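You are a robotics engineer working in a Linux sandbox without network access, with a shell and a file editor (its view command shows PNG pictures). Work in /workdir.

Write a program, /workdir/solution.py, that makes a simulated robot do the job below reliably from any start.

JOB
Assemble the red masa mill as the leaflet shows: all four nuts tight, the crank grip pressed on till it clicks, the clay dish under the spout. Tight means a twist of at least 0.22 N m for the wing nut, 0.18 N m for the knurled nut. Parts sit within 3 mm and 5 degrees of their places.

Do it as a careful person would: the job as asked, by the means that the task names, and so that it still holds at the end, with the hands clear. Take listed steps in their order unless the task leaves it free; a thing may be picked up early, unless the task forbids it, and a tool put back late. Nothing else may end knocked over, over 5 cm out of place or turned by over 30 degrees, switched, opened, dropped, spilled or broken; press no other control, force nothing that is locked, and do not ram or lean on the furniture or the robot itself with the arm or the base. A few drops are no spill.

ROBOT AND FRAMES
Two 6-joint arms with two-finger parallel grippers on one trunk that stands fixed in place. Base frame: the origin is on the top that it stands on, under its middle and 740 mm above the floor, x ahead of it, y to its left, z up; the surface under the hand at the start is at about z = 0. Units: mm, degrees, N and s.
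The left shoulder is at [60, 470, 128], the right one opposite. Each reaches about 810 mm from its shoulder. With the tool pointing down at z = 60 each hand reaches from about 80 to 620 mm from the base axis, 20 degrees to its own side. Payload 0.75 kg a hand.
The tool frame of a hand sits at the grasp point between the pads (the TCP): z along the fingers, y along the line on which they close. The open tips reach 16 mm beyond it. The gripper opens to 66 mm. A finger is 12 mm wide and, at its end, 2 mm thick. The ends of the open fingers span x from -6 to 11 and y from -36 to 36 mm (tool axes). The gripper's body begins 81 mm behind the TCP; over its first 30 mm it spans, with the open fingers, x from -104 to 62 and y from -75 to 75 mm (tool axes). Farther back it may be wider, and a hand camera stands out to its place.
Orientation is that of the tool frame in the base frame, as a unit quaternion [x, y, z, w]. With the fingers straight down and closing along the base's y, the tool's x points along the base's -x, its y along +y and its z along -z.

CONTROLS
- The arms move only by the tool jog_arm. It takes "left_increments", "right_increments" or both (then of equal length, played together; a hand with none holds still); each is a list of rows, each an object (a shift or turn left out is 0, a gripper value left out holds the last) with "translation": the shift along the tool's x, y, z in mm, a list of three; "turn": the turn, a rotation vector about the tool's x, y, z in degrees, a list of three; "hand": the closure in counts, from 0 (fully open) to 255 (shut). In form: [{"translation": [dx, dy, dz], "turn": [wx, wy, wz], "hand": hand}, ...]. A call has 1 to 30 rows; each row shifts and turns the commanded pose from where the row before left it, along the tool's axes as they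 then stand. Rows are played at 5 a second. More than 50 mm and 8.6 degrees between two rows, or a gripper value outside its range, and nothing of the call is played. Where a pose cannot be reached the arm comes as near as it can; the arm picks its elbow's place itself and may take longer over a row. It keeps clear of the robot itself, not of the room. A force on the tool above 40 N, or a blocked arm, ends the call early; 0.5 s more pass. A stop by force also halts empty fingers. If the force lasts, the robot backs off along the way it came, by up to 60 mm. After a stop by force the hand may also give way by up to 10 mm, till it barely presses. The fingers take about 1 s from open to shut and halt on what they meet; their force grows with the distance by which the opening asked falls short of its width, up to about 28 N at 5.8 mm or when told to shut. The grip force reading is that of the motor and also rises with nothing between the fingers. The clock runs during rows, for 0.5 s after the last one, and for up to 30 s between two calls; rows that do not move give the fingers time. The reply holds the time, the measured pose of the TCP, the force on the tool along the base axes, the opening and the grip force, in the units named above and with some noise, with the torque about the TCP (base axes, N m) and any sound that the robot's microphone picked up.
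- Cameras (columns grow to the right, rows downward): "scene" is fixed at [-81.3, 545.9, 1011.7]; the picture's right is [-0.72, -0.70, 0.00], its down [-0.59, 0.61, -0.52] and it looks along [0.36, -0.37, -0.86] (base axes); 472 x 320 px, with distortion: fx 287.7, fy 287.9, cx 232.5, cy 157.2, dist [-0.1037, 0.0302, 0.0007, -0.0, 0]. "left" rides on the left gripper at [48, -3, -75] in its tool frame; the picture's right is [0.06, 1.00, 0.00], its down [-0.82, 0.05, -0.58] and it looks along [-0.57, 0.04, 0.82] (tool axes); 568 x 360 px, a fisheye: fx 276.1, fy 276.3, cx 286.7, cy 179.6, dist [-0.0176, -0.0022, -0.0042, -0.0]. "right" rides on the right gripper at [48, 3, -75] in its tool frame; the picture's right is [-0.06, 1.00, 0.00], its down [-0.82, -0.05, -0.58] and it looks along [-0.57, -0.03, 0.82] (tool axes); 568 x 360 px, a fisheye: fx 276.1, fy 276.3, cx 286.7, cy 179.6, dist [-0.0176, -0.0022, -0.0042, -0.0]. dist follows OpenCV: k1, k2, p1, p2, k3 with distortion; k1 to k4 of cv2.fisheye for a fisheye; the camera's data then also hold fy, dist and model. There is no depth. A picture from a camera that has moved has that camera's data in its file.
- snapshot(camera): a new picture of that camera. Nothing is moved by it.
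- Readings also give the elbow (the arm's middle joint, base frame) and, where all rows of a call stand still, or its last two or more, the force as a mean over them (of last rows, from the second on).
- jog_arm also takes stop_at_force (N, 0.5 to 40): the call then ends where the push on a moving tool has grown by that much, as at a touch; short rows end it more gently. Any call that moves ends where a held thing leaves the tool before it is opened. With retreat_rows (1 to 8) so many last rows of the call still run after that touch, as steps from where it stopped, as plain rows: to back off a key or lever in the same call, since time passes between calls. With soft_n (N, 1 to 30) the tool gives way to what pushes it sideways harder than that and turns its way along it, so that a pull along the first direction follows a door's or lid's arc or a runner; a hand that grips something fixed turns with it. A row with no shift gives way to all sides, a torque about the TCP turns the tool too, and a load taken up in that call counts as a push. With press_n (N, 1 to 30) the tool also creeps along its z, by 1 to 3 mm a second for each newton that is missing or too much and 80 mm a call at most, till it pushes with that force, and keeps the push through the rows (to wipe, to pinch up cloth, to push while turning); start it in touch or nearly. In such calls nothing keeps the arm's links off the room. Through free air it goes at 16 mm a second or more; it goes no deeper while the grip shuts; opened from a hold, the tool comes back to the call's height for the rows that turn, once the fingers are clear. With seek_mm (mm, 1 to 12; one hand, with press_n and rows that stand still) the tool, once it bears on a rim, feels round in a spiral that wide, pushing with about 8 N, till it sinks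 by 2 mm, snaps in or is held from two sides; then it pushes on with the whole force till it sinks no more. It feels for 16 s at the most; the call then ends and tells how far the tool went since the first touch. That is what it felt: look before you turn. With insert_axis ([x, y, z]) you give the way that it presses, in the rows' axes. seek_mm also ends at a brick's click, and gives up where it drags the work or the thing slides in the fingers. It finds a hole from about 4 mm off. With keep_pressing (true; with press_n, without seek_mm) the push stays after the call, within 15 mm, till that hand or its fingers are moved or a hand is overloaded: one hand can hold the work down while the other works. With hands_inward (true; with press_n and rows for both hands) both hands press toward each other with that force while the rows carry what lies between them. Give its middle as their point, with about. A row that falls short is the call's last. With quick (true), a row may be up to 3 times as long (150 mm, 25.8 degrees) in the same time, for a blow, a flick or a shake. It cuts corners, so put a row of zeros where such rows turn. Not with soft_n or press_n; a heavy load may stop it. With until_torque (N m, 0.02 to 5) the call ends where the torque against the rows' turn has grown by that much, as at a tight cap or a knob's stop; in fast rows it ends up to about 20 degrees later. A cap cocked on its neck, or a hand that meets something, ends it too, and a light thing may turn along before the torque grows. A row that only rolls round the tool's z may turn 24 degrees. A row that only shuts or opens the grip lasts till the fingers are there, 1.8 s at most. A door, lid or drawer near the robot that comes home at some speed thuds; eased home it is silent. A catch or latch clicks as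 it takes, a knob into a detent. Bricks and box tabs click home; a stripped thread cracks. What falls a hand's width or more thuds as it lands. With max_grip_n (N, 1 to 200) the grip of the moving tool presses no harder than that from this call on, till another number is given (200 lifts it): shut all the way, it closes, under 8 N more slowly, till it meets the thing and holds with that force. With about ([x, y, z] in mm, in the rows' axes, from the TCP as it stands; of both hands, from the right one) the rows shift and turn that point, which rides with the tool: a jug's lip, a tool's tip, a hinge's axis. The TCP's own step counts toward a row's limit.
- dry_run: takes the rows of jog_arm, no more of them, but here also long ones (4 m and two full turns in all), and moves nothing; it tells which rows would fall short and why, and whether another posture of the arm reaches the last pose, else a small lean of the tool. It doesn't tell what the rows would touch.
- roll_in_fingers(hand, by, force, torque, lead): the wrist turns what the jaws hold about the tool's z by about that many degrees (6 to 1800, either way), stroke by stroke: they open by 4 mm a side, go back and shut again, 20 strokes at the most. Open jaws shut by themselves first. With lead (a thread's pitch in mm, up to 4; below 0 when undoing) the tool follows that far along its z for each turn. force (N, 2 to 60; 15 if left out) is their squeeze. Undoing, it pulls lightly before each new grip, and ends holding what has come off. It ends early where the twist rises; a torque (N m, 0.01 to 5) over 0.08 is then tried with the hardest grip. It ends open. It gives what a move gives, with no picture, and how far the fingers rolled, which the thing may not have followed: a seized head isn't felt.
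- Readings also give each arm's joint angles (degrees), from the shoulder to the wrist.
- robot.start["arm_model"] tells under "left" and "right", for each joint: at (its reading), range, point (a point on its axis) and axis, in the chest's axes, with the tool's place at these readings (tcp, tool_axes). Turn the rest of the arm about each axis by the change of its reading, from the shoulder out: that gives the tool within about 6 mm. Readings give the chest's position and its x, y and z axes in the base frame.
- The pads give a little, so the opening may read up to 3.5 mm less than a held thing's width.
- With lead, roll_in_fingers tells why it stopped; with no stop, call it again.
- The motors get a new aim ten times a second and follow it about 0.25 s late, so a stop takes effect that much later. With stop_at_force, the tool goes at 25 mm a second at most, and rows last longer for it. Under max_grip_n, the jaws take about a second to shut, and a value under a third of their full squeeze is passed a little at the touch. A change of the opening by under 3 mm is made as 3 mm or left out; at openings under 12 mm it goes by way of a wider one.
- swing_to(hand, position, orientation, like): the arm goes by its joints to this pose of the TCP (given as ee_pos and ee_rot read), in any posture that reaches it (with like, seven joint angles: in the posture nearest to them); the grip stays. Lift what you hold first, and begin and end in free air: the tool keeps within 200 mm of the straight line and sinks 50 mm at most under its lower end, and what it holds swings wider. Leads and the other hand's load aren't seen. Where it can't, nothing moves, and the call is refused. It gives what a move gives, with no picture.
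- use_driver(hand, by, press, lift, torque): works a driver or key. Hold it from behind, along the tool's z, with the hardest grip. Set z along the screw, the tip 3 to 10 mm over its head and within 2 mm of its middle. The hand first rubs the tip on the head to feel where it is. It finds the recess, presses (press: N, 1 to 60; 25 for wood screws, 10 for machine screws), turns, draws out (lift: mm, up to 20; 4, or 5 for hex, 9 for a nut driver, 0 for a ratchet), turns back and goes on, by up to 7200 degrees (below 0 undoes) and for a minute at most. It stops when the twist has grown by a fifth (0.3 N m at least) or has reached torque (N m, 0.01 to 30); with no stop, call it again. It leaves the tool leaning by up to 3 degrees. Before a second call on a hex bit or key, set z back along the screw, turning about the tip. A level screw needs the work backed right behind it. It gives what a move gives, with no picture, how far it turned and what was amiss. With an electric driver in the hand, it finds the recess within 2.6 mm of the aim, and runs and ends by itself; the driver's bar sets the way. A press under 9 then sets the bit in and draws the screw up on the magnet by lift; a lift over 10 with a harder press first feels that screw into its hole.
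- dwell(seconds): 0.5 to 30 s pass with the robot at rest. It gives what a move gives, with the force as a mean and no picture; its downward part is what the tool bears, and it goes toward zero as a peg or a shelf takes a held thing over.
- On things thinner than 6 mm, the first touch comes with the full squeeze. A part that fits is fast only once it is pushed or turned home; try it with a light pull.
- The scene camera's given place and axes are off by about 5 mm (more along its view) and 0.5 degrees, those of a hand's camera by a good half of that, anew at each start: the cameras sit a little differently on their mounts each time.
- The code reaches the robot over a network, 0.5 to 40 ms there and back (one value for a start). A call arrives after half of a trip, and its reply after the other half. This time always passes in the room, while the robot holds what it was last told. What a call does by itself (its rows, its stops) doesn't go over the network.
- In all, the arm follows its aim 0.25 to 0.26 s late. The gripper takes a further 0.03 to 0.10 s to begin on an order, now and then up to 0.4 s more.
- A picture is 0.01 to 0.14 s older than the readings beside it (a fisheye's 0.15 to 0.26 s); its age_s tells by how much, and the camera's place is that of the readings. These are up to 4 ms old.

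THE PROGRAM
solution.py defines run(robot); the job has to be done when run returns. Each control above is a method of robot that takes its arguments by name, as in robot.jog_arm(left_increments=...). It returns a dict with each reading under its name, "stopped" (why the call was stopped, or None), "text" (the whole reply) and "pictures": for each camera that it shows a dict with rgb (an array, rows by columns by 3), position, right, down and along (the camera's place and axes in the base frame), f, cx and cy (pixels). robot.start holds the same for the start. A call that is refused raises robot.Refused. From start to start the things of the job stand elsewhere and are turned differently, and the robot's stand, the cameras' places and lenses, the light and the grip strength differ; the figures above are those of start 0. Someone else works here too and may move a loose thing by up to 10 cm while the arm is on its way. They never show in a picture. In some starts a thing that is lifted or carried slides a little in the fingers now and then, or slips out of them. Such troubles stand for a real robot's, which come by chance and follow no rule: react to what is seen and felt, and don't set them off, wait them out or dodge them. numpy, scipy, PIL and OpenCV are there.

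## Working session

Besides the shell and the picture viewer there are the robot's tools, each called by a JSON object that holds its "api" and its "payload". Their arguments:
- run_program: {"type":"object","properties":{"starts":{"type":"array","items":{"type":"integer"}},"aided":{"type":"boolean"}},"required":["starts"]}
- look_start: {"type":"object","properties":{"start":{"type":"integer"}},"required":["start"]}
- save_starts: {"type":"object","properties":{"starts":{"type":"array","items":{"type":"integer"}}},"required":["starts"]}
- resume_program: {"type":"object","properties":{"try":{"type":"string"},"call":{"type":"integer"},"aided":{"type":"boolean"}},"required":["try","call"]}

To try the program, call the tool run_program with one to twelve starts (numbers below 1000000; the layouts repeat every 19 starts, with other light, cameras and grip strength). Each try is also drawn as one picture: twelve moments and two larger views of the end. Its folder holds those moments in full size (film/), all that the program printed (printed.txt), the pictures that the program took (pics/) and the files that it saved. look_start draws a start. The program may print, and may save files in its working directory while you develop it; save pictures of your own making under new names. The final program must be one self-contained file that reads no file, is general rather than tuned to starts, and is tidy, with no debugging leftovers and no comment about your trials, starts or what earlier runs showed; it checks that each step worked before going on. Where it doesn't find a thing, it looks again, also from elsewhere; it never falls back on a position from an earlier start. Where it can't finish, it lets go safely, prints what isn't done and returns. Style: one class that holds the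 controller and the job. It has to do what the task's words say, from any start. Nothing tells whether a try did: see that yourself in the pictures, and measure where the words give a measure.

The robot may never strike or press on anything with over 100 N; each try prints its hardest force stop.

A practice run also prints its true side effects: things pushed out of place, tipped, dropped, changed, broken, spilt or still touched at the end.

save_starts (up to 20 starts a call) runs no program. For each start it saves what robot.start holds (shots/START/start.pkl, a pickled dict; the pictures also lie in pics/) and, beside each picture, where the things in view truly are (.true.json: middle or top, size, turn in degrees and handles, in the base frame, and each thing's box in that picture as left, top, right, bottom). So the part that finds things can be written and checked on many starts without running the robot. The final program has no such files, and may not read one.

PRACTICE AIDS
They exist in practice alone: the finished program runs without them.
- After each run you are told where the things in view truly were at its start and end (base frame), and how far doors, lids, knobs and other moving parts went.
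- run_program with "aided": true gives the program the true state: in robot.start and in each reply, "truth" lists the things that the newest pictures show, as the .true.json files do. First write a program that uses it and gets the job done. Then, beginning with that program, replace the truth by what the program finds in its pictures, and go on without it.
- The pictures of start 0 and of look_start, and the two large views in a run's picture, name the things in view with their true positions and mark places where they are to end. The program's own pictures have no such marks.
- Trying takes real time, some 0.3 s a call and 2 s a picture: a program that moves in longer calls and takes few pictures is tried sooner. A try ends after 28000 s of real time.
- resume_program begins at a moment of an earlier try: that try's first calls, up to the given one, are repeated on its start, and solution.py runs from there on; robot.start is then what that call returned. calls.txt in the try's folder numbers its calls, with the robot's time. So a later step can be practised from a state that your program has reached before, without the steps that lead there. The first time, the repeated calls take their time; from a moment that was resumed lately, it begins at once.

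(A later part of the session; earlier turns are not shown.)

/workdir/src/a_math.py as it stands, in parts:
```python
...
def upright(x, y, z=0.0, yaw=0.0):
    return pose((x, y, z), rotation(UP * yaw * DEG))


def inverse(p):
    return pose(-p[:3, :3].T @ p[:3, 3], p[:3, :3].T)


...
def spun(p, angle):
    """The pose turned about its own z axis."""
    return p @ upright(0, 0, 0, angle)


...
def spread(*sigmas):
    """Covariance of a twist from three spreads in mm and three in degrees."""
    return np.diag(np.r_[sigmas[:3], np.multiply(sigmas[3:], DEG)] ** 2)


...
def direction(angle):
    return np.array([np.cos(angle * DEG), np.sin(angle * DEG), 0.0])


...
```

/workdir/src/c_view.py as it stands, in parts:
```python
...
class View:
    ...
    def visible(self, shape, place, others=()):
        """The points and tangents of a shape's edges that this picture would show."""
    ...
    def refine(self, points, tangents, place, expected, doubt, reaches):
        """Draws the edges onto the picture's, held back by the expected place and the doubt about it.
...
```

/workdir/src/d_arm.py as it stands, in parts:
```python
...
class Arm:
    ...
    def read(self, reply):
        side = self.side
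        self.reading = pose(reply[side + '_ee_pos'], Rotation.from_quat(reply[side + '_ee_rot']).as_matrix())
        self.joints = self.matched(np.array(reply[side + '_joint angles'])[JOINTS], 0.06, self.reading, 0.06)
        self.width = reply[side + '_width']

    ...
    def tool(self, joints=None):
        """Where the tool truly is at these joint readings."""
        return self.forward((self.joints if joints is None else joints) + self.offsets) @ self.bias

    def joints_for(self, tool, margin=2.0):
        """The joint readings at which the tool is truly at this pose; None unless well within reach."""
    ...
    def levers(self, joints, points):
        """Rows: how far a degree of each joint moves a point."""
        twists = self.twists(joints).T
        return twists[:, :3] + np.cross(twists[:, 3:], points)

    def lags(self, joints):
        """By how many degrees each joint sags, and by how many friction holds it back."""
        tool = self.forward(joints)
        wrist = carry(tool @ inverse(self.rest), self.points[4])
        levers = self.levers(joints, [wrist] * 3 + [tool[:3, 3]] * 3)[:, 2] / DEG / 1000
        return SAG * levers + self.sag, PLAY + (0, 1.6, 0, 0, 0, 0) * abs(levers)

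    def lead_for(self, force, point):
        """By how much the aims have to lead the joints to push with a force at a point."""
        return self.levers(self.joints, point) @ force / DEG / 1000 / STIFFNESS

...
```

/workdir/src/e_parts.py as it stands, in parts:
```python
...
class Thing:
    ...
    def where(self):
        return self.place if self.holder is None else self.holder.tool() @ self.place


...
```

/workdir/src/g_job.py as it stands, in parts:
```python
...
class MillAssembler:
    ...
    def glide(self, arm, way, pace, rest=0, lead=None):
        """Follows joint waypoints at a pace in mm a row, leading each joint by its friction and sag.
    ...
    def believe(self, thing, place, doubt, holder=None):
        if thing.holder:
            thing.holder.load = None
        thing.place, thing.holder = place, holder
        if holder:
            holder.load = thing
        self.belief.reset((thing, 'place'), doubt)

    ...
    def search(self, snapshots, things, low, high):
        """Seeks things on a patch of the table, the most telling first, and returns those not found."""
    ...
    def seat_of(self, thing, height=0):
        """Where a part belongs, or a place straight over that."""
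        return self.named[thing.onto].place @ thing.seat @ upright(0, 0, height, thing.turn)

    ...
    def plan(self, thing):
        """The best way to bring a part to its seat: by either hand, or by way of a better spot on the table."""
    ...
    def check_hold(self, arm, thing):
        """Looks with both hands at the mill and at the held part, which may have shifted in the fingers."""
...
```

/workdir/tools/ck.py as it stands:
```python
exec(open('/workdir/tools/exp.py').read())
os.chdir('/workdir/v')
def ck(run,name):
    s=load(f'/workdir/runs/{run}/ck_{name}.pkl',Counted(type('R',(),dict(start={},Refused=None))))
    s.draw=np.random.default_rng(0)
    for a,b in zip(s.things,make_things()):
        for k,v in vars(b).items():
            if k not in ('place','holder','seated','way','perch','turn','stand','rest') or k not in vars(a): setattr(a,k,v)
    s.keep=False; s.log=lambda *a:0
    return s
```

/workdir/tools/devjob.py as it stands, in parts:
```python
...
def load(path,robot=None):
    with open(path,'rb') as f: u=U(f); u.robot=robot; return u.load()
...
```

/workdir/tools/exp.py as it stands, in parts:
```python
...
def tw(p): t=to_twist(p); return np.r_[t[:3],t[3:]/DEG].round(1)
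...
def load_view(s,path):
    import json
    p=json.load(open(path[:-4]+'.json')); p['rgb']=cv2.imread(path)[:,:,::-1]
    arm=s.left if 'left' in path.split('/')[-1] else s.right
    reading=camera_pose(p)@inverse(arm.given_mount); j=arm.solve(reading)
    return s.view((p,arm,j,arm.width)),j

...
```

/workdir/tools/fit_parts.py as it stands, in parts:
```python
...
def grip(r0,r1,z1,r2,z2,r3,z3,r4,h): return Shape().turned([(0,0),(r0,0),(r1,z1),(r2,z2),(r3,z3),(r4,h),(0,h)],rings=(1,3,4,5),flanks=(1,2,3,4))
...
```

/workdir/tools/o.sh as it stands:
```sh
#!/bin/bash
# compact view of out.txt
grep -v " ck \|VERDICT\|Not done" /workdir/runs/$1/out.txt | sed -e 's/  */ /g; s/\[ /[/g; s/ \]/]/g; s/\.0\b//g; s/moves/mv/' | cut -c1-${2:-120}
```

```bash
cd /workdir; tools/o.sh 054_start7 190; tools/o.sh 055_start5 190
```

```text
[0 473s] upper plate [445. 347.] l 1.4 -45@104 -> -45@-15 drop 0 
[29 522s] gate 45 mv 14 [-0.1 0.5 37.8 0. -0.3 0.4]
[32 523s] trial 0 [0. 0. 0.] shift [-0. 0.1 -0.2 -0. -0. 0.1]
[43 537s] push 2 19.6 [18] 12.4 [11] [2.6 -5.4 -5.9] [0.8 -1.2 12.4 -0.6 0.4 -0.3]
[50 542s] trial 1 [0. 0. 0.] shift [-0. 0.4 -0.2 0.9 0. -0.]
[59 554s] push 5 20.2 [20] 10.1 [9] [2.2 -5.8 -4.9] [1.3 -2.6 10.1 -0.8 0.6 -0.3]
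[66 560s] trial 2 [-1.43 1. 0.25] shift [-0.1 0.8 -0.1 0.9 -0.2 0.]
[77 574s] push 2 20.3 [19] 12.9 [5] [2.5 -5.4 -4.7] [1. -0.2 12.9 -0.5 0.3 -0.5]
[85 581s] trial 3 [-1.43 1. 0.25] shift [0.5 -0.8 -0. -0.8 -1. -0.]
[100 606s] push 5 21.7 [21] 20.8 [20] 20.8 [22] 21 [21] [0.6 -4.6 2.9] [-1.7 1.4 21. 0.6 -1. 0.4]
[108 612s] trial 4 [-0.59 0.64 0.2] shift [-0.2 0.2 0.2 -0.4 0.6 -0.1]
[122 635s] push 2 21.4 [22] 21.3 [21] 21.1 [22] 21.1 [22] [1. -4.9 0.4] [1.9 2.1 21.1 0.6 -0.4 0.1]
[131 643s] trial 5 [-0.59 0.64 0.2] shift [-0.1 -0.2 0.1 -0.4 0.2 -0.]
[146 667s] push 5 21.9 [21] 21.5 [22] 21.3 [22] 21.3 [22] [1.7 -5.8 2.2] [-0.4 -0.5 21.3 0.7 -0.1 0.2]
[156 675s] trial 6 [0.32 0.03 0.3] shift [-0. -0.2 0. -0.5 -0. -0.1]
[171 700s] push 2 21.6 [22] 21.5 [22] 21.2 [22] 21.2 [22] [1.8 -4.3 1.9] [1.2 3. 21.2 0.7 -0. 0.5]
[179 707s] trial 7 [0.32 0.03 0.3] shift [0. -0.2 0. -0.5 -0. 0.1]
[189 727s] push 5 22 [21] 21.4 [22] 21.4 [22] 21.2 [22] [3.1 -3.2 0.2] [-0.9 0.5 21.2 0.5 -0.1 1.1]
[193 729s] trial 8 [-0.81 -0.18 -0.27] shift [0. -0.1 0.2 -0.2 0. -0.1]
[208 754s] push 2 22.4 [21] 21.7 [22] 21.5 [22] 21.5 [21] [1.7 -4.1 -2.] [-0.4 -0.5 21.5 0.5 0. -0.7]
[216 760s] trial 9 [-0.81 -0.18 -0.27] shift [0.1 -0.1 -0.1 -0.4 -0.1 -0.3]
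[231 785s] push 5 21.5 [22] 20.6 [20] 21.2 [22] 21 [22] [0.6 -4.6 3.9] [1. 0.3 21. 0.6 0.2 -1.]
[237 789s] trial 10 [0.66 0.04 -0.16] shift [0.1 -0.1 0.2 -0.5 -0.2 -0.2]
[251 812s] push 2 21.6 [22] 21.1 [22] 21.2 [22] 21.1 [22] [0.9 -4.3 1.3] [2.7 1. 21.1 0.6 0. -0.7]
[258 817s] trial 11 [0.66 0.04 -0.16] shift [0. -0.2 0.1 -0.4 -0.1 -0.1]
[269 838s] push 5 21.9 [21] 21.3 [22] 21.2 [22] 16.1 [4] [2.3 -3.7 -2.1] [1.8 -0.7 16.1 -0.2 0.4 -0.5]
[279 846s] trial 12 [-0.86 -0.28 0.] shift [0.7 -0.4 -0.7 -4.5 -2.9 1.7]
[289 867s] push 2 22 [20] 17.7 [15] 17 [16] 16.3 [10] [1. -5.3 -6.3] [1.8 -2.3 16.3 0. -0.3 -0.2]
[298 874s] trial 13 [-0.86 -0.28 0.] shift [0.1 -0. -0.2 0.3 0.7 0.1]
[313 899s] push 5 21.4 [21] 21.3 [20] 21.1 [20] 21.5 [21] [1.3 -5. 0.2] [1.1 1.4 21.5 0.8 -0.5 0.4]
[0 514s] wing nut [206. -180.] r 10.9 10@164 -> 10@165 drop 0 stage [220. 40.]
[22 554s] wing nut [220. 40.] l 3.3 10@180 -> 10@-45 drop 0 
[26 568s] FIND wing nut
[30 575s] found [147.2 4.8 -0.] yaw 164.5 tilt 0
[30 575s] wing nut [147. 5.] l 5 -20@179 -> -20@-90 drop 0 
[53 605s] trial 0 [0. 0. 0.] shift [-0.2 -0.1 0.2 -0.3 0.4 -0.4]
[64 618s] push 2 10.9 [10] 6.9 [6] [-5.3 5.2 1.2] [-0.1 0.4 6.9 -0.2 -0.1 0.4]
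[74 630s] trial 1 [0. 0. 0.] shift [0.1 -0.1 0. -0.2 0.1 -0.8]
[89 658s] push 5 7.7 [6] 28.3 [25] 27.2 [25] 29.4 [27] [-1.9 3. -0.4] [-1. -1.7 29.4 1.6 -0.9 -0.2]
[99 673s] trial 2 [-1.43 1. 0.25] shift [0.1 0.3 0.1 -0.3 0.2 -0.8]
[114 699s] push 2 12.8 [10] 8.3 [6] 9.6 [7] 8.7 [6] [-3.7 2.2 -1.1] [-0.6 0.6 8.7 -0.1 -0.1 0.1]
[121 704s] trial 3 [-1.43 1. 0.25] shift [-0.1 0.1 0. -0.2 0.3 -0.5]
[134 727s] push 5 12.5 [10] 8.4 [6] 8.3 [6] 8.1 [6] [-2.5 1.6 1.] [-0.2 0.1 8.1 -0.2 -0. 0.1]
[144 737s] trial 4 [-0.59 0.64 0.2] shift [0.1 0.1 -0. -0.1 0.1 -0.2]
[159 765s] push 2 9.2 [6] 32.1 [28] 31.4 [27] 32.7 [28] [-3.5 1.7 -1.1] [-1.1 0.8 32.7 2.4 -1.2 0.2]
[169 780s] trial 5 [-0.59 0.64 0.2] shift [0.4 0. -0.1 -0.2 0.2 -0.2]
[184 806s] push 5 14.5 [10] 10.1 [6] 10.1 [6] 9.9 [6] [-6. 4.6 1.3] [-0.2 0.6 9.9 0.1 -0. 0.2]
[189 810s] trial 6 [0.32 0.03 0.3] shift [-0.1 -0. 0. -0.2 0. -0.1]
[199 829s] push 2 14.2 [10] 9.8 [6] 9.8 [6] 9.7 [6] [-4.2 3.7 -4.5] [-0.2 0.1 9.7 -0. -0. 0.3]
[207 836s] trial 7 [0.32 0.03 0.3] shift [-0. -0.1 -0. -0.1 0.1 -0.]
[218 856s] push 5 14.2 [10] 9.3 [6] 9.3 [6] 9.1 [6] [-5.4 4.6 -0.3] [-0.2 0.1 9.1 -0. -0.1 0.4]
[223 859s] trial 8 [-0.81 -0.18 -0.27] shift [0.1 -0. -0. 0. 0.2 0.]
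[238 884s] push 2 9 [6] 9 [6] 9 [6] 8.9 [6] [0.1 -1.2 -3.3] [0.1 0.4 8.9 0.4 -0.3 0.2]
[243 887s] trial 9 [-0.81 -0.18 -0.27] shift [0.3 0.1 -0. 0.1 0.3 -0.1]
[254 907s] push 5 8.8 [6] 8.9 [6] 8.7 [6] 8.6 [6] [-2.1 1.1 4.2] [0.4 0.1 8.6 0.1 -0.3 -0.3]
[260 912s] trial 10 [0.66 0.04 -0.16] shift [-0.4 -0.1 -0.1 0. -0.1 -0.]
[274 935s] push 2 12.6 [10] 8.4 [6] 8.3 [6] 8.3 [6] [-3.4 1.4 -1.2] [-0.1 0.4 8.3 0. 0.1 0.]
[278 937s] trial 11 [0.66 0.04 -0.16] shift [-0.2 0. -0. 0. 0.1 0.]
[293 961s] push 5 8.3 [6] 8.3 [6] 8.2 [6] 8 [6] [-1.2 -0.8 2.2] [-0.2 0.1 8. -0. -0.1 0.4]
[298 965s] trial 12 [-0.86 -0.28 0.] shift [-0.1 -0.1 -0. -0. 0.2 -0.1]
[312 988s] push 2 9.3 [7] 8 [6] 8 [6] 7.9 [6] [-2.8 1.6 -1.6] [-0.3 0.2 7.9 -0.2 -0. 0.3]
[320 994s] trial 13 [-0.86 -0.28 0.] shift [-0.1 -0. 0. 0. 0.3 -0.1]
[334 1018s] push 5 7.6 [6] 7.8 [6] 7.7 [6] 7.7 [6] [-5.7 2.7 5.1] [-0.5 0.2 7.7 -0.1 -0.3 -0.]
```

```bash
cd /workdir
grep "fit" runs/055_start5/log.txt | sed -e 's/  */ /g; s/\[ /[/g' | awk -F'[][ ]' '$2>=40 && $2<=190' | cut -d' ' -f3- | head -44; cat > tools/d1.py <<'E'
exec(open('/workdir/tools/ck.py').read())
M=pickle.load(open('/workdir/runs/055_start5/moves.pkl','rb')); s=ck('051_start5','08')
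for m in M:
    if 76<m[0]<97: a=s.left; print(m[0],'goal',m[5],'aim-goal',m[7]-m[5],'got-goal',m[8]-m[5],'sag',m[4])
E
python3 tools/d1.py
```

```text
fit 44 l wing nut OK sup 0.62 n 175 sur 0.6 d [0.1 -0.1 -0.4 -0.6 0.3 -1.5] dist 104
fit 48 l mill OK sup 0.52 n 193 sur 1.4 d [0.6 -0.7 -0.2 0.1 0. -0. ] dist 249
fit 49 r mill OK sup 0.51 n 143 sur 2.2 d [1.1 1.3 0.9 0.1 -0. -0. ] dist 326
fit 48 l wing nut OK sup 0.68 n 177 sur 1.2 d [-0.3 -0.3 -0.2 -1.1 0.6 -1.2] dist 104
fit 49 r wing nut OK sup 0.44 n 69 sur 0.3 d [-0. 0.1 0.4 0.1 -0.1 -0. ] dist 245
fit 52 l mill OK sup 0.49 n 183 sur 0.6 d [0.2 -0.2 0.1 -0. 0. -0. ] dist 241
fit 53 r mill OK sup 0.53 n 150 sur 1.2 d [-0.3 -0.2 0. 0. -0.1 0. ] dist 326
fit 52 l wing nut OK sup 0.64 n 175 sur 0.8 d [-0.4 -0.2 -0.3 -0.6 0.8 -0.5] dist 104
fit 53 r wing nut OK sup 0.40 n 69 sur 0.4 d [-0.1 -0.1 0.3 0.1 -0.1 -0.2] dist 250
fit 73 l mill OK sup 0.53 n 169 sur 0.1 d [0. -0. 0.1 -0. 0. -0. ] dist 232
fit 74 r mill OK sup 0.55 n 127 sur 1.0 d [-0.2 -0.2 0. 0. -0.1 0. ] dist 324
fit 73 l wing nut OK sup 0.46 n 175 sur 1.1 d [0.1 -0.2 -0.2 -0.5 0.2 -1.5] dist 104
fit 74 r wing nut REJ sup 0.29 n 69 sur -1.0 d [-0.1 0.2 0.3 0. -0. -0.1] dist 254
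fit 98 l mill OK sup 0.50 n 199 sur 0.6 d [0.1 -0.2 0.1 0. 0. -0.1] dist 250
fit 99 r mill OK sup 0.54 n 140 sur 0.5 d [0. -0.2 -0. 0.1 -0. -0. ] dist 322
fit 98 l wing nut OK sup 0.49 n 136 sur 1.6 d [0.1 0.4 -0. -0.4 0.4 -1.7] dist 103
fit 99 r wing nut REJ sup 0.30 n 70 sur -1.0 d [-0. 0.2 0.5 0. -0.1 -0.1] dist 240
fit 120 l mill OK sup 0.53 n 200 sur 0.4 d [0. -0.1 0.2 0. -0. 0. ] dist 241
fit 121 r mill OK sup 0.59 n 135 sur 0.3 d [-0. -0. -0. 0. -0. -0.] dist 321
fit 120 l wing nut OK sup 0.51 n 130 sur 0.9 d [-0.2 0.2 -0.2 -0.2 0.6 -1.1] dist 104
fit 121 r wing nut REJ sup 0.27 n 71 sur -1.0 d [-0. 0.1 0.2 0. -0. -0.1] dist 245
fit 143 l mill OK sup 0.56 n 174 sur 0.3 d [-0.1 0. 0.2 -0. 0. -0. ] dist 233
fit 144 r mill OK sup 0.58 n 126 sur 0.3 d [-0. 0.1 -0.1 0. -0. -0. ] dist 321
fit 143 l wing nut OK sup 0.46 n 108 sur 0.5 d [0.1 0.1 -0.1 -0.2 0.1 -0.5] dist 103
fit 144 r wing nut REJ sup 0.21 n 70 sur -1.0 d [0. 0.1 0.1 0. -0. -0. ] dist 251
fit 168 l mill OK sup 0.48 n 253 sur 1.4 d [-0.4 0.6 -0.7 0.2 0.1 -0.1] dist 250
fit 169 r mill OK sup 0.55 n 143 sur 0.1 d [-0. 0. -0. 0. -0. -0.] dist 321
fit 168 l wing nut OK sup 0.56 n 109 sur 1.2 d [0.5 -0. -0.3 -0.3 0.2 -0.5] dist 104
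fit 169 r wing nut REJ sup 0.33 n 70 sur -1.0 d [0. 0. -0.1 0. -0.1 -0. ] dist 239
fit 188 l mill OK sup 0.50 n 203 sur 0.8 d [0.2 -0.3 0.3 0. 0. -0. ] dist 242
fit 189 r mill OK sup 0.56 n 143 sur 0.4 d [-0.1 -0.1 -0.1 0.1 -0. -0. ] dist 321
fit 188 l wing nut OK sup 0.60 n 108 sur 0.4 d [-0.1 -0.1 -0.3 -0.3 0. -0.3] dist 104
fit 189 r wing nut REJ sup 0.26 n 71 sur -1.0 d [0. 0.1 0.1 -0. 0. 0. ] dist 244Traceback (most recent call last):
  File "/workdir/tools/d1.py", line 2, in <module>
    M=pickle.load(open('/workdir/runs/055_start5/moves.pkl','rb')); s=ck('051_start5','08')
                  ~~~~^^^^^^^^^^^^^^^^^^^^^^^^^^^^^^^^^^^^^^^^^^^
FileNotFoundError: [Errno 2] No such file or directory: '/workdir/runs/055_start5/moves.pkl'
```

```bash
cd /workdir; grep -v " fit \| # " runs/055_start5/log.txt | cut -c1-420 | tail -8; sed -n '400,416p' runs/055_start5/calls.txt | tr '\n' ';'; ls runs/055_start5/ runs/055_start5/film; head -3 runs/055_start5/calls.txt
```

```text
[17 547s] held 12.6 [-0.4  0.2 -1.1  0.6  0.8  1.2]
[44 591s] held 12.6 [ 0.9 -0.3  0.1 -1.3 -0.7 -1.8]
400 631.3 s jog_arm;401 632.9 s jog_arm;402 634.2 s jog_arm;403 635.5 s jog_arm;404 636.8 s jog_arm;405 638.2 s jog_arm;406 639.5 s jog_arm;407 640.6 s jog_arm;408 640.7 s snapshot;409 646.0 s jog_arm;410 646.0 s snapshot;411 651.8 s jog_arm;412 651.8 s snapshot;413 657.7 s jog_arm;414 657.7 s snapshot;415 659.0 s jog_arm;416 660.2 s jog_arm;runs/055_start5/:
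calls.txt
film
film.png
fits
log.txt
out.txt
pics
printed.txt
solution.py

runs/055_start5/film:
00_514s.png
01_542s.png
02_603s.png
03_636s.png
04_670s.png
05_705s.png
06_783s.png
07_829s.png
08_878s.png
09_929s.png
10_1019s.png
11_1019s.png
1 1.0 s swing_to
2 1.7 s swing_to
3 5.0 s jog_arm
```

```bash
cd /workdir; cat > tools/d1.py <<'E'
exec(open('/workdir/tools/ck.py').read())
s=ck('051_start5','08'); arm=s.left; th=s.things[9]; th.place=upright(147,5,0,164.5); w=s.plan(th); s.believe(th,inverse(w.grip.tool),IN_HAND,arm)
def pose_at(s,th,h,b): return s.seat_of(th,h)@upright(b[0],b[1],0,b[2])@inverse(th.place)
b=np.zeros(3); g=12
arm.joints=arm.joints_for(pose_at(s,th,7.7,b)); sag,play=arm.lags(arm.joints); print(arm.joints,sag,play,arm.levers(arm.joints,th.where()[:3,3]).T); arm.aim=arm.joints+sag+play*(0,1,1,0,0,0)
def play_(arm,aims,rest=0):
    for a in aims: print(a-sag-arm.joints,tw(inverse(s.seat_of(th))@arm.tool(a-sag)@th.place))
s.play=play_
way=[arm.joints_for(pose_at(s,th,g-5,b+np.r_[1*direction(36*i)[:2],1.6*(-1)**i]*(i<11)),0) for i in range(12)]
MillAssembler.glide(s,arm,way,7,rest=1,lead=arm.lead_for(-2*UP,th.where()[:3,3]))
E
python3 tools/d1.py | cut -c1-120 | head -24
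```

```text
[0 0s] wing nut [147.   5.] l 5.6 30@180 -> 30@-90 drop 0.0 
[ 34.54  33.16  65.39  22.97  68.8  -66.61] [ 0.24 -1.98 -0.18 -0.3  -0.11  0.8 ] [0.12 1.14 0.42 0.08 0.2  0.13] [[-6.7
 [-7.43  0.16  2.32 -2.69  1.54  0.13]
 [ 0.   -9.92 -6.18  1.3  -0.85 -0.06]]
[ 0.4  -1.24  1.4  -0.53 -1.37  1.68] [ 0.9 -1.6 11.6  0.4  0.   1.6]
[-0.01  1.56 -0.36 -0.08  0.09  0.11] [-0.1  0.8 -5.7 -1.2  0.4  0.1]
[-0.2   2.14 -1.36  0.24  1.25 -1.33] [-0.2  1.  -5.7 -1.3  0.4 -1.5]
[ 0.08 -0.5   0.11 -0.15  0.05 -0.03] [ 0.2 -0.6 11.7  0.4  0.  -0.2]
[ 0.27 -1.    0.98 -0.47 -1.03  1.38] [ 0.4 -0.7 11.6  0.4  0.   1.3]
[-0.09  1.56 -0.35 -0.12 -0.01  0.29] [-0.9  1.4 -5.7 -1.2  0.4  0.3]
[-0.29  2.06 -1.22  0.21  1.11 -1.18] [-1.2  1.4 -5.7 -1.3  0.4 -1.2]
[-0.18 -0.46  0.03 -0.04  0.27 -0.42] [-1.8 -0.  11.8  0.4  0.  -0.3]
[ 0.13 -1.03  1.04 -0.37 -0.87  0.98] [-0.7 -0.9 11.6  0.4  0.   1.1]
[ 0.01 -0.21  0.48 -0.2  -0.29  0.4 ] [-0.9 -0.6  6.8 -0.1  0.2  0.4]
[-0.32  1.74 -0.66  0.2   0.78 -1.05] [-2.   0.6 -5.7 -1.3  0.4 -0.9]
[-0.28  0.42  0.24  0.2   0.55 -1.04] [-2.5 -1.7  2.  -0.7  0.3 -0.8]
[ 0.13 -1.18  1.29 -0.28 -0.83  0.65] [-0.9 -2.  11.6  0.4  0.   0.8]
[ 0.18 -1.3   1.51 -0.33 -1.05  0.9 ] [-0.7 -2.2 11.6  0.4  0.   1. ]
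[-0.2   1.47 -0.19  0.14  0.43 -0.78] [-1.5 -0.4 -5.7 -1.3  0.4 -0.6]
[-0.23  1.64 -0.49  0.25  0.8  -1.25] [-1.2 -0.5 -5.7 -1.3  0.4 -1.2]
[ 0.21 -1.13  1.21 -0.24 -0.71  0.48] [ 0.1 -2.5 11.6  0.4  0.   0.5]
[ 0.33 -1.37  1.64 -0.42 -1.3   1.29] [ 0.3 -2.5 11.5  0.4  0.   1.3]
[-0.06  1.47 -0.19  0.05  0.24 -0.37] [-0.4 -0.3 -5.7 -1.3  0.4 -0.4]
[-0.16  1.89 -0.93  0.26  1.06 -1.36] [-0.2 -0.1 -5.7 -1.3  0.4 -1.5]
```

```bash
cd /workdir; cat > tools/d1.py <<'E'
exec(open('/workdir/tools/ck.py').read())
import glob
for run,ckr,lo in (('054_start7','051_start7',0),('051_start7','051_start7',360),('051_start10','051_start10',350)):
    s=ck(ckr,'08'); th=s.named['upper plate']; s.believe(th,s.seat_of(th,27),SEATED)
    fs=[f for f in sorted(glob.glob(f'/workdir/runs/{run}/pics/*_right.png')) if int(f.split('/')[-1][:3])>lo]
    print(run,len(fs))
    for f in fs[::max(1,len(fs)//9)][:12]:
        v,j=load_view(s,f); ex=inverse(v.eye())@th.place
        if np.linalg.norm(ex[:3,3])>400: continue
        fit=v.fit(th.shape,ex,spread(2,2,3,1,1,0.3))
        if not fit or fit.support<0.35: continue
        sc=[]
        for turn in np.arange(-6,6.1,1):
            p=spun(fit.place,turn); P,T=v.visible(th.shape,p); ear=np.hypot(*P[:,:2].T)>75
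            sc.append(v.refine(P[ear],T[ear],p,p,spread(*[0.05]*6),(2.5,)).support)
        print(f[-13:-10],'%.2f'%fit.support,ear.sum(),tw(inverse(s.seat_of(th))@v.eye()@fit.place),(np.array(sc)*100).astype(int))
E
python3 tools/d1.py
```

```text
054_start7 68
396 0.43 117 [ 1.6  1.4 21.8 -0.4  0.1 -0. ] [11 16 13 11 13 21 29 29 23 11 11 18 17]
437 0.43 117 [-0.7  3.5 22.9  0.1 -0.1 -0.1] [13 11 14 12 14 14 11 13 20 23 28 21 18]
464 0.40 117 [ 1.9  2.  23.7 -0.3  0.2 -0. ] [11 14 10 10  9 13 15  9 13 21 25 31 21]
509 0.42 117 [ 0.3  1.9 23.7 -0.3  0.1 -0. ] [11 14 12 11 11 18 15 13 15 18 23 30 20]
532 0.42 117 [ 1.3 -0.3 23.6 -0.5  0.2 -0.1] [ 9  8  7 10 10 14 13 14 16 20 27 31 21]
562 0.41 117 [ 0.4  0.6 30.4 -0.1  0.1  0.1] [13 12 11  7 12 13 16 17 23 28 28 29 18]
594 0.41 117 [ 2.   2.  23.7 -0.3  0.1 -0. ] [13 14 11 13 10 12 16 12 13 18 24 31 25]
655 0.42 117 [-1.8  3.1 22.8  0.1  0.1  0. ] [12 17 16 13 17 25 31 28 25 13 14 16 16]
051_start7 13
367 0.45 117 [ 1.5 -0.2 28.3 -0.6 -0.   0.2] [10 13 14 14 18 17 25 30 29 15 13 17 20]
402 0.44 117 [ 1.2 -0.4 29.  -1.  -0.1  0.2] [10 10 17 16 14 17 22 28 30 20 15 14 18]
443 0.45 117 [ 1.3 -0.3 28.4 -0.7  0.1  0. ] [14 15 12 12 18 22 30 30 25 15 13 18 18]
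481 0.45 117 [ 0.7  0.8 28.4 -0.6  0.1  0.2] [13 10 14 15 11 17 24 29 30 21 13 15 19]
519 0.43 117 [-0.1 -0.3 30.1 -0.3 -0.  -0. ] [12 10  9 15 15 16 20 21 27 32 26 16 12]
573 0.42 117 [-0.5  0.1 28.2 -0.3  0.6  0.1] [12 13 17 14 13 17 22 27 30 20 15 15 18]
606 0.45 117 [-0.8  1.9 27.7 -0.6  0.3  0.2] [15 15 14 14 17 27 29 29 20 11 12 18 14]
638 0.43 117 [-0.1  0.8 27.9 -0.9  0.2  0.1] [16 14 14 13 17 23 29 23 15 12 16 17 12]
683 0.43 117 [ 1.1  0.7 28.2 -0.8  0.4 -0. ] [14 15 13 15 19 27 30 26 15 12 15 18 15]
721 0.43 117 [ 0.3  0.5 30.2 -1.2 -0.1  0. ] [17 15 13 16 19 25 28 24 15 16 18 19 11]
051_start10 9
355 0.48 117 [ 0.3  0.3 28.1 -0.3  0.3  0.1] [16 15 17 18 16 19 27 29 31 22 18 19 17]
394 0.47 117 [-0.2 -0.6 26.9 -1.4  0.2  0.1] [16 16 14 15 17 17 26 27 28 21 16 17 21]
430 0.47 117 [ 0.5 -0.2 31.1 -1.1  0.1  0.2] [14 16 16 21 18 19 26 29 35 27 19 18 17]
474 0.45 117 [-0.2  0.2 29.7 -0.3 -0.1  0.2] [11 16 18 19 15 18 26 27 32 27 22 17 17]
```

```bash
cd /workdir; cat > tools/d2.py <<'E'
import re,glob,collections,sys
D=collections.defaultdict(list)
for f in sorted(glob.glob('/workdir/runs/051_*/log.txt')+glob.glob('/workdir/runs/04[1-9]_*/log.txt')):
    L=open(f).read().split('\n')
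    for i,l in enumerate(L):
        if '#  inspect' in l:
            fs=[re.search(r'fit \d+ (\w) (.*?) (?:(OK|REJ) sup ([\d.]+) n (\d+)|hidden)',x) for x in L[i-2:i]]
            if all(fs): D[fs[0].group(2)].append('/'.join((m.group(4) or '0.--')[2:] for m in fs))
for k,v in D.items(): print(k,' '.join(v))
E
python3 tools/d2.py
```

```text
bronze bush 79/69 68/62 67/68 75/49 68/49 79/65 78/40 69/66 73/75
spindle 61/46 48/69 57/60 63/48 51/51 51/61 49/51 50/63
wiper 47/29 60/53 43/43 52/54 42/57 41/54 42/35 48/63
grinding plate 77/57 73/59 82/57 78/60 77/57 79/61 71/65 68/60
worm 62/56 55/57 78/40 52/69 54/50 55/36 45/38 60/--
gasket 88/61 91/74 95/82 93/61 93/77 93/73 89/80 89/77
upper plate 55/42 51/56 52/55 57/39 47/50 55/45 49/54
wing nut 64/38 63/43 54/56 55/50 56/53 56/38 39/34 68/53 19/47 56/41 56/47 42/33
```

```bash
cd /workdir; grep "lower\|gate\|down\|inspect" runs/042_start4/log.txt runs/041_start4/log.txt -h | sed -e 's/  */ /g; s/\[ /[/g' | cut -d' ' -f3- | cut -c1-130 | head -60; grep -h "lower" runs/051_start*/log.txt | python3 -c "
import sys,re,collections
D=collections.defaultdict(list)
for l in sys.stdin:
    m=re.search(r'lower ([-\d.]+) \[.*?\] -> \[(.*?)\]',l); D[float(m.group(1))].append(float(m.group(2).split()[2]))
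for k in (5,14.5,132,67,114,49,90,25,38,15): print(k+7,sorted(round(x-k-7) for x in D[k]))
"
```

```text
lower 19.3 [-0.1 0.4 30.6 0.2 -0.3 0.2] -> [-0.1 -0.3 21.9 -0.1 0.1 0.2] [3.8 -3.3 1. ]
lower 3.7 [0.2 -0.1 15.3 -0.1 -0.2 -0.1] -> [-0.3 0.1 4.1 -0.1 -0. 0.1] [4.2 -4.4 1.7]
lower -2.0 [-0.3 0.1 4.1 -0.1 -0. 0.1] -> [-0.3 -0.1 -1.1 -0. -0.2 0.1] [4.5 -3.9 2.8]
lower 5.3 [-1.2 0.5 17.4 0.3 0.6 -0. ] -> [1.6 0.6 12. -0.1 0.9 0.3] [3.4 7.1 6.1]
lower 5.3 [-0.8 0.2 16.5 0.3 0.6 -0.1] -> [1.3 0.9 12.1 -0.1 0.6 0.1] [2.1 4.1 3.3]
lower 5.3 [0.1 -0.9 16.4 -0.1 0.2 0.1] -> [1.9 -0.2 12. -0.2 0.5 0.2] [4. 7.9 5.9]
lower 5.3 [1.1 0.2 16.3 0.1 0.3 0.3] -> [2.6 1.5 12.3 -0.1 0.5 0.1] [3.8 6.5 5. ]
lower 5.3 [-1.3 -0.4 15.6 -0.1 0.4 0.3] -> [-2.6 -0.9 11.6 -0.2 0.8 -0. ] [0. 1.7 9.7]
lower 5.3 [2.2 -1. 18.5 -0.2 0.2 -0. ] -> [1.6 -0.2 4.8 0.1 -0.4 0. ] [4. 5.6 2.3]
lower 4.0 [1.6 -0.2 4.8 0.1 -0.4 0. ] -> [1.1 0. 4.1 -0.1 -0.3 -0.2] [-1.1 -1. -2.4]
lower 2.3 [-0.3 0.3 12.9 0.4 0.3 -0. ] -> [0.2 0.2 4.9 -0. 0. 0.1] [3.7 -3.8 3.8]
lower 2.0 [0.2 0.2 4.9 -0. 0. 0.1] -> [0. 0.1 4.9 -0. -0.1 0.2] [3.3 -3.8 1.3]
lower 13 [0.8 -0.4 23.7 -0. -0.1 -0.3] -> [-0.5 -0.1 13.4 0. -0.1 0.1] [0.3 -0.7 1.3]
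lower 5.7 [-0.5 -0.1 13.4 0. -0.1 0.1] -> [0.4 -0.2 6.2 -0.1 -0. 0.1] [-0.1 0. 0.3]
lower -2.0 [0.4 -0.2 6.2 -0.1 -0. 0.1] -> [0.9 0.8 1. 0.3 -0.1 -0.1] [-2.5 0.9 8. ]
lower 11 [-0.3 0.1 22. -0.2 0.4 -0.2] -> [0.3 0.3 16.5 -0. -0.2 -0.1] [2.2 6.7 2.7]
lower 11 [-0.7 0.3 21.6 0.3 0. -0.1] -> [-0.7 1.2 13.8 -0.2 0. -0.1] [3.6 5.4 0.5]
lower 5.9 [-0.7 1.2 13.8 -0.2 0. -0.1] -> [-0.8 1. 7.7 0.2 -0.2 -0.1] [-0.1 1.5 -0.1]
lower -2.0 [-0.8 1. 7.7 0.2 -0.2 -0.1] -> [-0.1 1.2 0.8 0.4 -0.2 -0.2] [-2.1 -1.2 0.7]
lower 27.7 [-0. -0.1 39. -0.2 0.2 -0. ] -> [0.1 -0.1 28. 0. 0.1 -0.2] [3.3 -2.6 1.2]
lower 14.3 [-0.5 -0.5 26. 0.4 0.4 -0.5] -> [0.1 -0.8 14.1 0.1 0.1 -0.4] [3.1 -4.2 1.7]
lower 7 [0.1 0. 17.5 0.4 0.6 -0. ] -> [-0.1 -0. 10.4 -0.2 -0.4 -0. ] [2.8 -2.4 2.2]
lower -2.0 [-0.1 -0. 10.4 -0.2 -0.4 -0. ] -> [0.4 0.2 0.7 -0.1 -0.3 0.2] [-1.7 2.9 2.7]
12 [-8, -7, -6, -6, -6, -6, -6, -6, -6, -6, -6, -5, -5, -5, -5, -5, -5, -5, -4, -3, -3, -2, -2, -2, -2, -2, -2, -2, -2, -2, -2, -2, -1, -1, -1, -1, -1, -1, -1, -1, 0, 0, 1, 1, 1, 1, 1, 1, 12, 17]
21.5 [-12, -8, -8, -6, -6, -4, -4, -4, -1]
139 [-8, -8, -8, -8, -7, -6, -5, -5]
74 [-8, -8, -7, -7, -6, -6, -6, -6]
121 [-8, -8, -8, -8, -6, -6, -6, -4]
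56 [-9, -8, -7, -7, -6, -5, -5, -5]
97 [-8, -8, -7, -6, -6, -6, -5, -4]
32 [-7, -7, -6, -5, -5, -5, -5, -5, -2, -1, -1, -1, 0]
45 [-9, -8, -8, -8, -7, -7, -6, -6, -5]
22 [-6, -6, -6, -6, -4, -3, -3, -3, -3, -2, -2, -2, -2, -2, -2, -2, -2, -2, -2, -2, -2, -2, -2, -2, -1, -1, -1, -1, -1, -1, -1, -1, -1, -1, -1, -1, -1, -1, -1, -1, -1, -1, -1, -1, -1, -1, -1, 0, 0, 0, 0, 0, 0, 0, 0, 0, 0, 0, 0, 1]
```

```bash
cd /workdir; ls; wc -l src/*
```

```text
old
pics
runs
shots
solution.py
src
start0
tools
v
   116 src/a_math.py
   111 src/b_shape.py
   232 src/c_view.py
   178 src/d_arm.py
   207 src/e_parts.py
    82 src/f_plan.py
  1052 src/g_job.py
  1978 total
```

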